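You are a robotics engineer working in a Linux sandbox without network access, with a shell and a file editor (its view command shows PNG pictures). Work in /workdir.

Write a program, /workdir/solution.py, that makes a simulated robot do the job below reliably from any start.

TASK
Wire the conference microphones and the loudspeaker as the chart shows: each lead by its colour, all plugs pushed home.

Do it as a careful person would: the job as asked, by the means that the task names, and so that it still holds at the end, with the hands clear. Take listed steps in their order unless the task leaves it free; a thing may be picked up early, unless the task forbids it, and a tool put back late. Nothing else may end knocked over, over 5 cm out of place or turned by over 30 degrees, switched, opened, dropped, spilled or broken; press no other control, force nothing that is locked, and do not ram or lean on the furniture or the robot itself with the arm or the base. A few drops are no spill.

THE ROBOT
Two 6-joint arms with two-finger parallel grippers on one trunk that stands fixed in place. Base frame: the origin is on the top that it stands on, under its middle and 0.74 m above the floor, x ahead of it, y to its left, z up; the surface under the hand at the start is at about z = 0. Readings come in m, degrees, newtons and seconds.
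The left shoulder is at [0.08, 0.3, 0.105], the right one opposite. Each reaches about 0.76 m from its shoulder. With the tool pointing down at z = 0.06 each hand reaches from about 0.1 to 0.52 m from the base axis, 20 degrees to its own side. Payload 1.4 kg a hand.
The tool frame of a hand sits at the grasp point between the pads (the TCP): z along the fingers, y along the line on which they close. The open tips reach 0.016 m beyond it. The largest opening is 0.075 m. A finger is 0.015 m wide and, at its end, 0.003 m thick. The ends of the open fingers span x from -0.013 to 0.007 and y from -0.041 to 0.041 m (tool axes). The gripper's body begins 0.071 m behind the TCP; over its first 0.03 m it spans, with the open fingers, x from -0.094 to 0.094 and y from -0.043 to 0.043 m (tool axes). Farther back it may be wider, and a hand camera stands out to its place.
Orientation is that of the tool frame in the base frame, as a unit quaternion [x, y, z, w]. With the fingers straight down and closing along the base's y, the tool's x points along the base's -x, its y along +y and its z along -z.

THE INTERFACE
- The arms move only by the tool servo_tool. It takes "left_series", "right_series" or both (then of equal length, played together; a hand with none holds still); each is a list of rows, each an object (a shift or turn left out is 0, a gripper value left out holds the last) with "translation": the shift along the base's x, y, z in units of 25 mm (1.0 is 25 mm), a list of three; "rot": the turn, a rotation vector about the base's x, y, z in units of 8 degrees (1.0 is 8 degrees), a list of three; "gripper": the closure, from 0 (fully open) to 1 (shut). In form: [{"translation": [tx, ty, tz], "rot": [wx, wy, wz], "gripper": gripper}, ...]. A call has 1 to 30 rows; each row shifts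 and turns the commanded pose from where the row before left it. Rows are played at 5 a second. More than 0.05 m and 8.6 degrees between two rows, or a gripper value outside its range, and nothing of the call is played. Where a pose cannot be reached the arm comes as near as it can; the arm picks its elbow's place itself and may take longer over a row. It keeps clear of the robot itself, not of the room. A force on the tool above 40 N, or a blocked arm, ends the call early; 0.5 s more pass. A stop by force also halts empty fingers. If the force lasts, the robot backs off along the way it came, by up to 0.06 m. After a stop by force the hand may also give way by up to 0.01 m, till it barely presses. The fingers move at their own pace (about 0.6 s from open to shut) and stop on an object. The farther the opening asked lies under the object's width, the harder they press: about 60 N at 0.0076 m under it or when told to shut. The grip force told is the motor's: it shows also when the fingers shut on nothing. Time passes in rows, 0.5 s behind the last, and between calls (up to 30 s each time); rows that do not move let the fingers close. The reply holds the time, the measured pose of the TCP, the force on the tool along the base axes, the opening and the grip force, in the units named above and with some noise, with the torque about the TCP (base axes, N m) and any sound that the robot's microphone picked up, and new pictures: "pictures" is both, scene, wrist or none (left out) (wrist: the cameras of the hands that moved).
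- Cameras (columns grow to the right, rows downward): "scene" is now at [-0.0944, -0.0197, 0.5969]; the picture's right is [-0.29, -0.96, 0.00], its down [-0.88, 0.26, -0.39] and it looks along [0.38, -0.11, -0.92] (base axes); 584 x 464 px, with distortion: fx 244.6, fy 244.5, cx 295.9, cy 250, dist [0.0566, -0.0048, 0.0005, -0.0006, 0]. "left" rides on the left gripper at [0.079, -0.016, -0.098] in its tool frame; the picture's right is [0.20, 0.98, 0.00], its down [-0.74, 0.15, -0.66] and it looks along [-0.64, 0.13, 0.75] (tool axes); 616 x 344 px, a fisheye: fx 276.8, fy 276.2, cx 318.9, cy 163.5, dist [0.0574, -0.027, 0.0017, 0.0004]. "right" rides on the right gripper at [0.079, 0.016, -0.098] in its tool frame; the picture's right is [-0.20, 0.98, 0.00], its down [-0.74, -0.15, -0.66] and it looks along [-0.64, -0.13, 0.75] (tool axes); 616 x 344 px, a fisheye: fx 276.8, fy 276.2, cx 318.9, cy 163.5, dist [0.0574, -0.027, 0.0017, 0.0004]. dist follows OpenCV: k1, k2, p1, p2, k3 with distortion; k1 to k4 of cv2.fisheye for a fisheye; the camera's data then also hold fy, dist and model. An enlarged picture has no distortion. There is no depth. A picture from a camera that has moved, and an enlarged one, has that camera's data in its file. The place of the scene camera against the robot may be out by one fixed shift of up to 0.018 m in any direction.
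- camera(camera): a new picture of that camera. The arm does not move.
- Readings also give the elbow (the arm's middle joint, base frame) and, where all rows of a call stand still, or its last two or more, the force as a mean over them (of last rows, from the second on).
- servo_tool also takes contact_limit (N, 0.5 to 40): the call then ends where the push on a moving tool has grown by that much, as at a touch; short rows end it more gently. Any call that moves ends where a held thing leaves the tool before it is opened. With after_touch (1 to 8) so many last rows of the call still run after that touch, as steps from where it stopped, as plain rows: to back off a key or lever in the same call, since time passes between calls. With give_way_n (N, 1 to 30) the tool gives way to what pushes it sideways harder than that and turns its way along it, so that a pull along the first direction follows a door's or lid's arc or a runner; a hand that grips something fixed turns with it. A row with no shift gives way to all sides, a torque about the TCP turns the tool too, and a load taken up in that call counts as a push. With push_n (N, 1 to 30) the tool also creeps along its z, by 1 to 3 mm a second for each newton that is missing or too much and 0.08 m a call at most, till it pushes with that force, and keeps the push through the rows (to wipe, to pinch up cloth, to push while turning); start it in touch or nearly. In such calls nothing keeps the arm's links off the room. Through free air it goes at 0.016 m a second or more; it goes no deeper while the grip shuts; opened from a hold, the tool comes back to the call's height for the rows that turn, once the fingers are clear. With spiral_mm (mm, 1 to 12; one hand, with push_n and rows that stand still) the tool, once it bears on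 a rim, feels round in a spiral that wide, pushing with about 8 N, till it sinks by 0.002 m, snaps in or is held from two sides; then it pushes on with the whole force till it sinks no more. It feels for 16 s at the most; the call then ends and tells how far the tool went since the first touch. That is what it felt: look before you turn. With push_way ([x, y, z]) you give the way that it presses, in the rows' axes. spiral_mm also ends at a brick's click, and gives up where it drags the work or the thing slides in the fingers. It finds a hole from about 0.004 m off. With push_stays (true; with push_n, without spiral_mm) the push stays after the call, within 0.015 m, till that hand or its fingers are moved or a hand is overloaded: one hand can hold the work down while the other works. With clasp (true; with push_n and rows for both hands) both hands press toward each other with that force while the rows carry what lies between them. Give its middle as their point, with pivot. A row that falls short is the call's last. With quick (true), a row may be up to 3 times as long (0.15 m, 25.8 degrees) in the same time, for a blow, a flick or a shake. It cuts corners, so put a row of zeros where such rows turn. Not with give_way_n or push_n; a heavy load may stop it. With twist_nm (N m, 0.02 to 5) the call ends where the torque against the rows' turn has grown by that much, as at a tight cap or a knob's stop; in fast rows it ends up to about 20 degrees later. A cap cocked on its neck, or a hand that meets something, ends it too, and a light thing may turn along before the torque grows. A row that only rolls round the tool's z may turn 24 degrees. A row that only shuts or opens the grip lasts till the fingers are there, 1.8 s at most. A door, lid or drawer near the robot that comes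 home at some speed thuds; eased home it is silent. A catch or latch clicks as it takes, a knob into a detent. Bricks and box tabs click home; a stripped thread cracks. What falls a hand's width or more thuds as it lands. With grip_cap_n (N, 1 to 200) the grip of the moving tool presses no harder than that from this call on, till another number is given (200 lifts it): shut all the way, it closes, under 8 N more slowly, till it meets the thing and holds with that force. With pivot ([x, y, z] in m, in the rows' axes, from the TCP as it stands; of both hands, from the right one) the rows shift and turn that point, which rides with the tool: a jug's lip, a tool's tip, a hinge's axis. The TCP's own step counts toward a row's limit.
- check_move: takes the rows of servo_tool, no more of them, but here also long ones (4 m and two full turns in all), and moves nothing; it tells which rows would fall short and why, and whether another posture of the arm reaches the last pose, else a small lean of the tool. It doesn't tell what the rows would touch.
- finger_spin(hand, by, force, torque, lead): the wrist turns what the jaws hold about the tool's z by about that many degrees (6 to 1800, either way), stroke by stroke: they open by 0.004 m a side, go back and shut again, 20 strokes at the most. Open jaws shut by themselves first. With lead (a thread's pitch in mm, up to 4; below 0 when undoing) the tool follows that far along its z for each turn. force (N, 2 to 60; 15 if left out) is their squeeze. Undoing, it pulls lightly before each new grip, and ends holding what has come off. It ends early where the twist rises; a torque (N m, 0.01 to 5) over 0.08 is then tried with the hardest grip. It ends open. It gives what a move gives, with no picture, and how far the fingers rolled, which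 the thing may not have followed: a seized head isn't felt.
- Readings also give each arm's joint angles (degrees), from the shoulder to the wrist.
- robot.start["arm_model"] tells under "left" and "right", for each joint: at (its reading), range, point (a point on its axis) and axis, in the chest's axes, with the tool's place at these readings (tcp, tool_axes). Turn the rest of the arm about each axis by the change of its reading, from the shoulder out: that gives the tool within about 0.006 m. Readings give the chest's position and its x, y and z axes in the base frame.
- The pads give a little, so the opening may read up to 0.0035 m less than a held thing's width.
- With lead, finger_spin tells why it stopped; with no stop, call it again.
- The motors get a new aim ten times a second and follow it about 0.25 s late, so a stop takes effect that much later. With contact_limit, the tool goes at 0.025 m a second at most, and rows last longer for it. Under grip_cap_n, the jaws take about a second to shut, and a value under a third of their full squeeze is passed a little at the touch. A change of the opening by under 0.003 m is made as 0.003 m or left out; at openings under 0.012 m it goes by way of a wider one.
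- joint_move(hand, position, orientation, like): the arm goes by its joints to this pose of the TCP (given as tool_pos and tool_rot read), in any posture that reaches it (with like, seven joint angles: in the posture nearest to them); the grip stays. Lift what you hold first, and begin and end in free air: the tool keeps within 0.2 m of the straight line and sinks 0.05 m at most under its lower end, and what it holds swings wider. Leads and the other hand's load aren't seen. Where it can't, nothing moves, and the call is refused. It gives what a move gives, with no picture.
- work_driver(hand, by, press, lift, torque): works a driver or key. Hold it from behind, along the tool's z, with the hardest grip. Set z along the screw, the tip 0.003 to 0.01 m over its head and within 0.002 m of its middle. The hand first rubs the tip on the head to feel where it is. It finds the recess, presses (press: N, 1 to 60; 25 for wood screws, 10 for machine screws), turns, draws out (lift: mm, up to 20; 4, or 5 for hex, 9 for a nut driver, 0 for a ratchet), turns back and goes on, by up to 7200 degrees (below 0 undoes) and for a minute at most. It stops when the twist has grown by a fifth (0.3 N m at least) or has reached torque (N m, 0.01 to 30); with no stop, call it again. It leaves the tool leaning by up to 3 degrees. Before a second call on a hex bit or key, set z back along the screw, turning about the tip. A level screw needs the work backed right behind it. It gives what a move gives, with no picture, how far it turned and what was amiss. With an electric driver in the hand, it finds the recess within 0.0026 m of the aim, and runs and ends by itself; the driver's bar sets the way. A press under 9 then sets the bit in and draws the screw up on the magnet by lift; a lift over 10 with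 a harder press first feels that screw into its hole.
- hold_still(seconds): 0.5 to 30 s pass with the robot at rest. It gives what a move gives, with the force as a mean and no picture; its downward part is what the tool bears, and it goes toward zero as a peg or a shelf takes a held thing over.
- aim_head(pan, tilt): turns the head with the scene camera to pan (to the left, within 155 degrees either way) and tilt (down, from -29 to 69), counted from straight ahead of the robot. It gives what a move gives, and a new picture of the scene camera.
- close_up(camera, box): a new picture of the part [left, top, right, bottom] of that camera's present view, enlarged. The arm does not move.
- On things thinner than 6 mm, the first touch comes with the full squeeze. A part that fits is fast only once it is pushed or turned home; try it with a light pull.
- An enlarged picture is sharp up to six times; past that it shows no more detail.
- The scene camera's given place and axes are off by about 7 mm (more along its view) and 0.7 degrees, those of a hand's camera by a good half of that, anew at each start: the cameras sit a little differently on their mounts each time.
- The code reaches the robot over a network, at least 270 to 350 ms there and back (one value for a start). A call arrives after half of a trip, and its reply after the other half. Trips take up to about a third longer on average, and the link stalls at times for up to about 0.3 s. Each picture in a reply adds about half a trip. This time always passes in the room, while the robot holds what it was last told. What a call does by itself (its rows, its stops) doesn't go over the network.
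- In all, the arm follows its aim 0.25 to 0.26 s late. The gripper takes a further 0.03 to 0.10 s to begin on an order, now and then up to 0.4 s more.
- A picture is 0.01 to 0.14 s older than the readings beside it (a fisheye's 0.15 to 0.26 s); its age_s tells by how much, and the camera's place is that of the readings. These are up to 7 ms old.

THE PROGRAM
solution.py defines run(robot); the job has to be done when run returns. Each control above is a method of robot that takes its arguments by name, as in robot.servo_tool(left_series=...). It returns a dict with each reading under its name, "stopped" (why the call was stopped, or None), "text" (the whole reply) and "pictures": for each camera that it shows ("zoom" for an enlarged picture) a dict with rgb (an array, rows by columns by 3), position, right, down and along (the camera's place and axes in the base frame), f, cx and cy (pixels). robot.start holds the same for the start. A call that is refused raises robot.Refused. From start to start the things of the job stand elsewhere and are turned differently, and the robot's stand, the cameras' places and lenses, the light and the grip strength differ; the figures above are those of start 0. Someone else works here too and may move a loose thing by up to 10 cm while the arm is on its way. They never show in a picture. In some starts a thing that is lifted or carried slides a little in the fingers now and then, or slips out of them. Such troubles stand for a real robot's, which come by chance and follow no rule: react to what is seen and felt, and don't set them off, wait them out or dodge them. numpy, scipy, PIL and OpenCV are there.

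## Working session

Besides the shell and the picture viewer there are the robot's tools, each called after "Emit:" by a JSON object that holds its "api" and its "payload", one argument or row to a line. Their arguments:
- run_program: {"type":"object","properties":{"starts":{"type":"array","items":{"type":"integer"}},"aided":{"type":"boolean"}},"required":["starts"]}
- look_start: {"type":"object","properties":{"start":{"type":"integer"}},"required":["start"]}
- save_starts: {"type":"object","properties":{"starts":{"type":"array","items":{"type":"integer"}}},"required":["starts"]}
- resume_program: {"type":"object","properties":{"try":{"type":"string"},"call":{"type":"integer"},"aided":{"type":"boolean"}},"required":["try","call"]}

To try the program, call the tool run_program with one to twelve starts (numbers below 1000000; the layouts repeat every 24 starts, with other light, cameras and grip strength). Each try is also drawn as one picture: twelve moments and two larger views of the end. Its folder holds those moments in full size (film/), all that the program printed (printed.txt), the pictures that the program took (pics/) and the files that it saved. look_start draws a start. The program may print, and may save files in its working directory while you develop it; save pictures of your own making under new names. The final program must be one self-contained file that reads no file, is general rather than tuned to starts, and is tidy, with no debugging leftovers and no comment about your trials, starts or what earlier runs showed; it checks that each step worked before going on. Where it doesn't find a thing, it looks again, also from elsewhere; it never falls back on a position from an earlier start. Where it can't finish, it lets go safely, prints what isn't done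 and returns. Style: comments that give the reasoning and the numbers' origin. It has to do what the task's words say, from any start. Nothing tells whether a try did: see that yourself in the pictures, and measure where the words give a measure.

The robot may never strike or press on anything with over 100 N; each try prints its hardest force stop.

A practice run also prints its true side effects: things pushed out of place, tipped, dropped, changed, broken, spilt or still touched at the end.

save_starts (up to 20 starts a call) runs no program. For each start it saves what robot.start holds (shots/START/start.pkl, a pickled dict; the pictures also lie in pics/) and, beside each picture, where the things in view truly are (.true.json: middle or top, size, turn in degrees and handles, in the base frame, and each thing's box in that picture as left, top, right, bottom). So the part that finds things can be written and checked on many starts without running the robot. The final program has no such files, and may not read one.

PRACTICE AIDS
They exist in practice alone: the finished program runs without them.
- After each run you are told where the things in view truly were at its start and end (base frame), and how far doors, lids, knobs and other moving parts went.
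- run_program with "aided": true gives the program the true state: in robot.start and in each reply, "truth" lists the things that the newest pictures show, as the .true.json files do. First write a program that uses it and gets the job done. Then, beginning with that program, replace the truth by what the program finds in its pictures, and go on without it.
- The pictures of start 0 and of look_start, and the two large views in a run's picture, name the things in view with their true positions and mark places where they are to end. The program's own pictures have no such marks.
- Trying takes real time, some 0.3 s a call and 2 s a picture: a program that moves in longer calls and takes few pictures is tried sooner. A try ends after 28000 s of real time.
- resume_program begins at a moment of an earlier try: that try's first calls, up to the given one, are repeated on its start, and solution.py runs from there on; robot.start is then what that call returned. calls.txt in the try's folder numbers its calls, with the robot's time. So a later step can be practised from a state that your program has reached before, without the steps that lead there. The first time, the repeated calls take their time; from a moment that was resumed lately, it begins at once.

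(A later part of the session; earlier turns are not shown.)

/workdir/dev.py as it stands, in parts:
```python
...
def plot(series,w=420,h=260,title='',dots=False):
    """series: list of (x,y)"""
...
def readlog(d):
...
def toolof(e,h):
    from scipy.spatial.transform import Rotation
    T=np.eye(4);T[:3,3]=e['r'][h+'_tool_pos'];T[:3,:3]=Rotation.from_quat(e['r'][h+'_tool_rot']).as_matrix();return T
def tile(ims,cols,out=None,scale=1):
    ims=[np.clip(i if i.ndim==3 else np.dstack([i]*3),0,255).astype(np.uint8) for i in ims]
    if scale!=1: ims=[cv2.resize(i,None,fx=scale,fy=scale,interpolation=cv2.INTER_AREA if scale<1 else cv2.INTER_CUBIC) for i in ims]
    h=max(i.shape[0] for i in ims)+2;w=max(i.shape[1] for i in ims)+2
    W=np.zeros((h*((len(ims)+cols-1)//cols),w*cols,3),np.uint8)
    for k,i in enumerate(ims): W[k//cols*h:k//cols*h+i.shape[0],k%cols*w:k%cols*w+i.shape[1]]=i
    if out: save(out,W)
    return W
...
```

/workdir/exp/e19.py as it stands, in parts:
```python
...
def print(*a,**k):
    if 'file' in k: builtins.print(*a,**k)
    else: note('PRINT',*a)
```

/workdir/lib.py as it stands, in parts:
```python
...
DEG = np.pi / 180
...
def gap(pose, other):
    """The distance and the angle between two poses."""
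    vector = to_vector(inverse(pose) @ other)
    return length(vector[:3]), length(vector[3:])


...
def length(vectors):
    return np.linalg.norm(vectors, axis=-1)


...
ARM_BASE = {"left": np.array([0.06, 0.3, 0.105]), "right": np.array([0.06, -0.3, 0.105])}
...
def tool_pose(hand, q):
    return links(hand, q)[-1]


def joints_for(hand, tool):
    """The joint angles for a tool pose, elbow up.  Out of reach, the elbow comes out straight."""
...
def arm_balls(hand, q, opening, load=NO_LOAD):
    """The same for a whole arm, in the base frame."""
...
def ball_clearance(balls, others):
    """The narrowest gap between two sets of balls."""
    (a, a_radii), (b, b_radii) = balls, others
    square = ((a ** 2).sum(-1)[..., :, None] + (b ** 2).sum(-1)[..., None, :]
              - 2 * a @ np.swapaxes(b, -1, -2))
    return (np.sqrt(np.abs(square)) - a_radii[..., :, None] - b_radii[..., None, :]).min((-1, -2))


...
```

View /workdir/v/a.png

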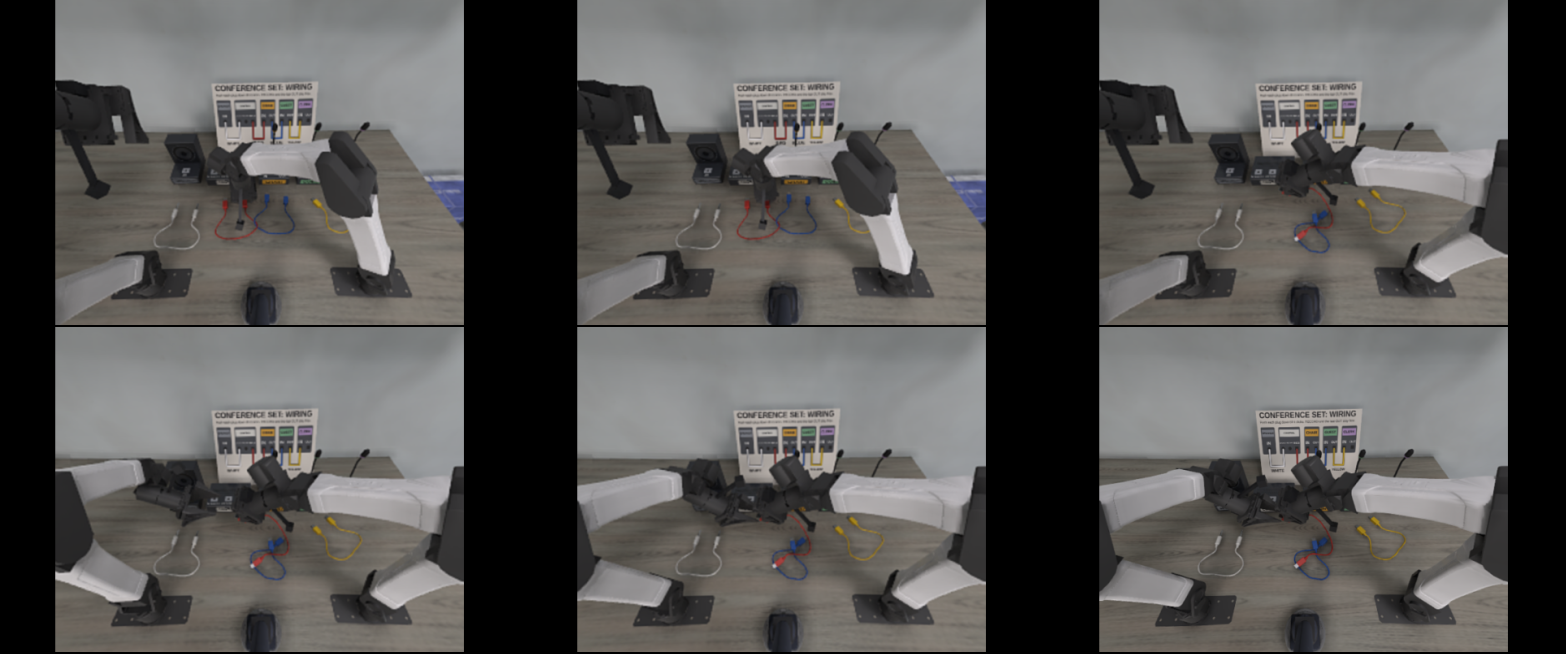

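```bash
cd /workdir && cat > t32.py <<'P'
import sys,lib,re
from dev import *
from lib import *
A=[];B=[]
for d in sorted(glob.glob('/workdir/runs/031*')):
    prev=None
    for e in readlog(d):
        if e['name']!='servo_tool': continue
        h='left' if 'left_series' in e['k'] else 'right';t=e['r']['text'];q=e['told'][h]
        m=re.search(r"rows? ([\d, -]+)\(row (\d+): the arm would meet the robot's body; short by ([\d.]+)",t)
        c,r=arm_balls(h,q,.03);hb=(c[12:23],r[12:23])
        base=(ARM_BASE[h]+np.array([[0,0,0],[0,0,-.04],[0,0,-.08]]),np.full(3,.06))
        g=(ball_clearance(hb,base)*1e3,ball_clearance(hb,(c[1:5],r[1:5]))*1e3,ball_clearance((c[14:15],r[14:15]),(c[5:9],r[5:9]))*1e3)
        if not e['r']['stopped']:
            if 'robot\'s body' in t: A.append(g+(float(m.group(3))*1e3 if m else -1,))
            elif 'reach' not in t: B.append(g)
        if e['r']['stopped'] and 'blocked' in e['r']['stopped'] and len(e['k'][h+'_series'])==3 and prev:
            T0=toolof(prev,h);T1=toolof(e,h);C0=tool_pose(h,prev['told'][h]);step=np.sum([r['translation'] for r in e['k'][h+'_series']],0)*25
            P=('BLK',length((C0-T0)[:3,3]*1e3+step),length(step),gap(C0,T0)[1]/DEG,gap(T0,T1)[0]*1e3)
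        elif len(e['k'][h+'_series'])==3 and prev and not e['r']['stopped']:
            T0=toolof(prev,h);T1=toolof(e,h);C0=tool_pose(h,prev['told'][h]);step=np.sum([r['translation'] for r in e['k'][h+'_series']],0)*25
            P=('ok',length((C0-T0)[:3,3]*1e3+step),length(step),gap(C0,T0)[1]/DEG,gap(T0,T1)[0]*1e3)
        else: P=None
        if P and P[1]>5: globals().setdefault('PP',[]).append(P)
        prev=e
A=np.array(A);B=np.array(B);print(A[::3].round().astype(int).tolist());print(np.sort(B,0)[[0,1,2,5,20]].round().tolist())
ok=np.array([p[1:] for p in PP if p[0]=='ok']);bl=np.array([p[1:] for p in PP if p[0]=='BLK'])
tile([plot([(ok[:,0],ok[:,1]),(bl[:,0],bl[:,1])][::-1],500,350,'step vs gap',True),plot([(ok[:,0],np.minimum(ok[:,3],5))],500,350,'moved vs gap',True)],2,'v/a.png');print(bl[::2].round().astype(int).tolist())
P
python3 t32.py; cat > nn.sh <<'P'
for a in "${@:2}"; do IFS=: read s a b <<< "$a"; echo -n "== $s: "; awk -F'[][]' -v a=$a -v b=$b '$2>=a && $2<=b' runs/$1_start$s/notes.txt | grep -v -e ' fit ' -e CHECKP | sed -E 's/ +/ /g; s/^\[[0-9]+\] press ([0-9]+) \[[^]]*\] z /p\1:/; s/ yaw.*//; s/\[ /[/g; s/EXTRA stopped in row [0-9]+ \([a-z ]+\): the//' | cut -c1-60 | tr '\n' ' '; echo; done
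P
bash nn.sh 031 56:395:438 61:875:921 58:650:690 92:205:274
```

```text
[[59, 33, 101, 6], [-32, -29, 110, 8], [-31, 3, 121, 11], [-31, 4, 121, 5], [-30, 3, 121, 12], [-32, 2, 120, 5], [-31, -27, 110, 29], [-31, 2, 120, 4], [0, 40, 89, 4], [6, 39, 92, 14], [8, 39, 76, 3], [13, 42, 82, 24], [12, 39, 129, 11], [11, 38, 129, 20], [-14, 34, 140, 19]]
[[-7.0, -2.0, 17.0], [-3.0, -2.0, 18.0], [-1.0, -1.0, 19.0], [1.0, 17.0, 21.0], [17.0, 33.0, 29.0]]
[[132, 18, 24, 6], [130, 35, 15, 3], [116, 26, 18, 4], [120, 21, 20, 4], [121, 18, 21, 4], [130, 17, 23, 4], [119, 22, 19, 4], [119, 22, 19, 5], [115, 26, 18, 4], [113, 20, 19, 4], [143, 19, 24, 4], [107, 24, 17, 4], [128, 23, 22, 5], [146, 20, 25, 5], [118, 26, 16, 4], [118, 26, 16, 4], [138, 20, 23, 5], [144, 20, 25, 5], [126, 28, 17, 5], [127, 28, 17, 5], [150, 24, 23, 7]]
== 56: [399] take right body 14.0 [-1.4 1.1 10.2] lean 129 [399] let_go left t=747 [402] run t=756 [404] tip [-47. -29. 42.8] axis [1.3 0.9] [407] tip [-1.1 0.4 4.1] axis [3.3 -0.2] [409] tip [3. 1.4 5.3] axis [4. -0.] [411] tip [-9.2 -1.8 0.6] axis [-2.7 -0.7] p0:74.3 [412] NOT HOME ('CLERK', 'IN') t=785 [414] tip [-8.3 0.9 10.6] axis [-0.2 0.4] [417] tip [3. -0.3 9.6] axis [3.9 0.1] [419] tip [-7.4 -0.6 0.4] axis [-0.2 0.1] p0:73.7 [420] NOT HOME ('CLERK', 'IN') t=803 [422] tip [-5.8 -2.2 11.6] axis [0. -0.4] [425] tip [1.5 0.8 9.8] axis [4. -0.] [427] tip [-5. -0.3 0.4] axis [-0.1 -0.1] p0:73.7 [428] NOT HOME ('CLERK', 'IN') t=820 [430] tip [-5.6 -1.6 8.7] axis [-0.7 0.1] [433] tip [1.4 -0.8 8.1] axis [3.6 0.2] [435] tip [-6.8 -1. 0.4] axis [-0.1 0. ] p0:73.8 [436] NOT HOME ('CLERK', 'IN') t=837 [438] tip [-5.5 -0.7 9.4] axis [-0.4 0.1] [438] SETBACK the yellow plug does not snap into CLERK IN 
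== 61: [876] take right body 14.1 [-0.1 2.2 10.4] lean 129 [876] let_go left t=1701 [879] run t=1710 [881] tip [-54.9 33.4 39.9] axis [-0.5 0.6] [884] tip [3.1 -4.4 13. ] axis [3.8 -0.5] [886] tip [3.5 -0.8 6. ] axis [4.2 -0.2] [888] tip [-8.1 -0.8 0.1] axis [-0.7 -0. ] p0:76.9 [889] NOT HOME ('GUEST', 'OUT') t=1740 [891] tip [-10.5 -1.7 8.5] axis [-0.8 0. ] [894] tip [3.3 -2.2 9.3] axis [3.9 -0.3] [896] tip [2.7 0.5 3.6] axis [3.7 0.1] [898] tip [-8.2 -0.2 0.1] axis [-0.7 -0. ] p0:76.7 [899] NOT HOME ('GUEST', 'OUT') t=1762 [901] tip [-7. 3.6 11.6] axis [-0. -0.] [904] tip [1.3 0.2 9.6] axis [4. -0.] [906] tip [-7.3 -0.2 0.1] axis [-0.5 -0.8] p0:77.0 [907] NOT HOME ('GUEST', 'OUT') t=1780 [909] tip [-6.3 2.4 10.4] axis [-0.6 -0.1] [912] tip [4. -0.3 12. ] axis [4.1 0.2] [914] tip [3.1 -2.4 3.4] axis [3.9 -0.3] [916] tip [2.9 1.1 3.9] axis [3.9 0.3] [918] tip [-9.7 -0.7 0.1] axis [-0.8 0.1] p0:76.9 [919] NOT HOME ('GUEST', 'OUT') t=1803 [921] tip [-9.5 1.7 10.7] axis [-0.2 -0.1] [921] SETBACK the yellow plug does not snap into GUEST OUT 
== 58: [651] take right body 14.0 [-0.4 0.5 9.4] lean 130 [651] let_go left t=1384 [654] run t=1393 [656] tip [-66.2 -25.8 34.7] axis [-11.5 -1.6] [659] tip [5.8 -2.4 11.2] axis [3.7 -0.5] [661] tip [3.1 0.9 5. ] axis [4. -0.] [663] tip [-1.4 0.3 -6.7] axis [-0.2 -0.2] p8:72.0 p11:70.0 p14:68.3 [667]  arm was blocked; the commanded pose is now the measur p0:72.2 [668] NOT HOME ('CLERK', 'IN') t=1427 [670] tip [-8.5 -1.2 3.4] axis [-1.7 -0.2] [673] tip [0.6 -3. 5.1] axis [2.9 -0.3] [675] tip [1.2 0.5 4. ] axis [3.4 -0. ] [677] tip [-1.5 0.3 -3.8] axis [0.5 -0.2] p8:74.9 p11:73.1 p14:69.5 [681]  arm was blocked; the commanded pose is now the measur p0:72.0 [682] NOT HOME ('CLERK', 'IN') t=1455 [684] tip [-10.3 -1.3 0.4] axis [-2.3 -0.3] [687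] tip [-1.7 -0.2 4.1] axis [2.6 -0.2] [689] tip [1.6 -0.4 2.1] axis [3.4 -0.2] 
== 92: [210] take left body 14.2 [-2. 0.1 13.2] lean 133 [210] let_go right t=385 [213] run t=394 [215] tip [-62.3 -10.9 24. ] axis [-3.9 3.1] [218] tip [-7.2 1.2 0.2] axis [0.5 1.1] [220] tip [-5.9 0.9 0.2] axis [2. 0.7] [222] tip [-1.8 4. 1.4] axis [2.8 0.8] [224] tip [-2.2 1.8 1.6] axis [2.8 0.7] [226] tip [0.6 3.4 2.9] axis [3.3 0.5] [229] tip [-4.3 -1.1 0.1] axis [0.1 -0.4] p0:90.4 [230] NOT HOME ('CLERK', 'IN') t=433 [232] tip [-4.2 -2.4 8.9] axis [-0.6 -0.4] [235] tip [2. 0.7 2.2] axis [2.8 0.1] [237] tip [-5.2 -3.1 0. ] axis [0.1 -0.8] p0:90.8 [238] NOT HOME ('CLERK', 'IN') t=451 [240] tip [-4.6 -5. 10.5] axis [-0. 0.2] [243] tip [2.1 -1.6 9.3] axis [3.7 -0.6] [245] tip [6.7 -1.4 9. ] axis [4.9 -0.4] [247] tip [8. -4.6 9.1] axis [4.9 -0.7] [249] tip [7. -4.4 9.6] axis [5. -0.8] [251] tip [7.1 -5. 9.6] axis [5. -1.1] [252] EXTRA None {'heard': 'pop'} [254] tip [-6. -6.6 0.1] axis [-0.6 -1.2] p0:90.4 [255] NOT HOME ('CLERK', 'IN') t=481 [257] tip [2.6 -19.5 16.7] axis [1.9 -1.8] [260] tip [7.9 -3.5 12.5] axis [4.8 -0.7] [262] tip [6.4 -1.2 5.6] axis [4.5 -0.2] [264] tip [3.9 -1.2 3.7] axis [4.1 -0. ] [266] tip [-0.2 -0.2 -3.5] axis [0.1 -0.1] p8:84.3 p11:83.5 p14:78.8 p17:77.3 [271]  arm was blocked; the commanded pose is now the measur p0:81.1 [272] NOT HOME ('CLERK', 'IN') t=512 [274] tip [-6.7 2.6 4. ] axis [-1.8 0.5] [274] SETBACK the yellow plug does not snap into CLERK IN 
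```

View /workdir/v/a.png

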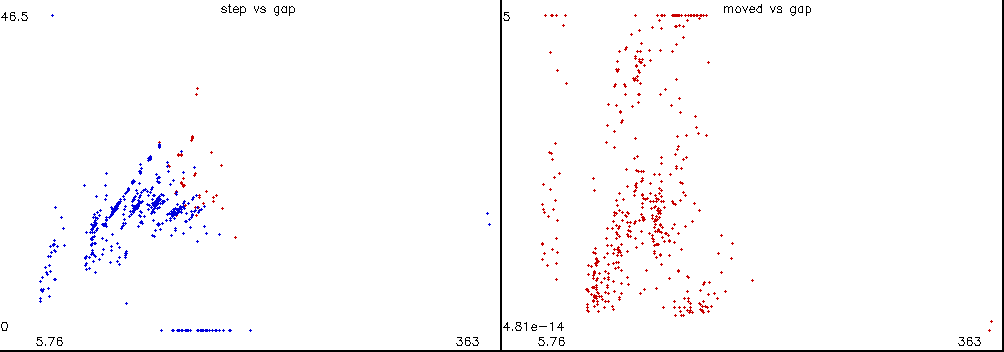

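```bash
cd /workdir && cat > t33.py <<'P'
import sys,lib,re
from dev import *
from lib import *
PP=[]
for d in sorted(glob.glob('/workdir/runs/031*')):
    prev=None
    for e in readlog(d):
        if e['name']!='servo_tool': continue
        h='left' if 'left_series' in e['k'] else 'right'
        if len(e['k'][h+'_series'])==3 and prev and (not e['r']['stopped'] or 'blocked' in e['r']['stopped']) and not prev['r']['stopped']:
            b=bool(e['r']['stopped']);T0=toolof(prev,h);T1=T0 if b else toolof(e,h)
            g0=gap(T0,tool_pose(h,prev['told'][h]));g1=gap(T1,tool_pose(h,e['told'][h]))
            j0=prev['told'][h]-joints_for(h,T0);j1=e['told'][h]-joints_for(h,T1)
            if g1[0]>g0[0]: PP.append((b,g1[0]*1e3,(g1[0]-g0[0])*1e3,g1[1]/DEG,(g1[1]-g0[1])/DEG,np.abs(j1).max()/DEG,np.abs(j1-j0).max()/DEG,np.abs(j1[:3]).max()/DEG,np.abs(j1[1])/DEG))
        prev=e
P=np.array(PP);P=P[P[:,1]<200];b=P[:,0]>0
f=lambda i,j,t:plot([(P[b,i],P[b,j]),(P[~b,i],P[~b,j])],400,300,t,True)
top=tile([f(1,2,'dpos vs pos'),f(3,4,'dang vs ang'),f(5,6,'dj vs j'),f(7,5,'wrist vs big j')],4)
import os
ims=[]
for s,ns in (('56',(409,411,419)),('61',(886,888,898,906)),('92',(226,229,237))):
    for n in ns:
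        F=sorted(glob.glob(f'runs/031_start{s}/fit_{n}_*'));ims.append(cv2.imread(F[-1])[:,:,::-1])
tile([top,tile(ims[:5],5),tile(ims[5:],5)],1,'v/a.png')
P
python3 t33.py; grep tip runs/031_start56/notes.txt | awk -F'[][]' '$2>403 && $2<430' | sed 's/.*yaw//' | tr '\n' ' ';grep tip runs/031_start61/notes.txt | awk -F'[][]' '$2>880 && $2<910' | sed 's/.*yaw//' | tr '\n' ' '
```

```text
 178.7  -179.7  -179.8  179.9  -179.7  -179.7  179.7  -180.0  180.0  179.8  -176.7  -179.9  -179.9  -179.8  -179.7  -180.0  -179.8  -179.8  -179.9  -179.7  -179.9  -179.9 
```

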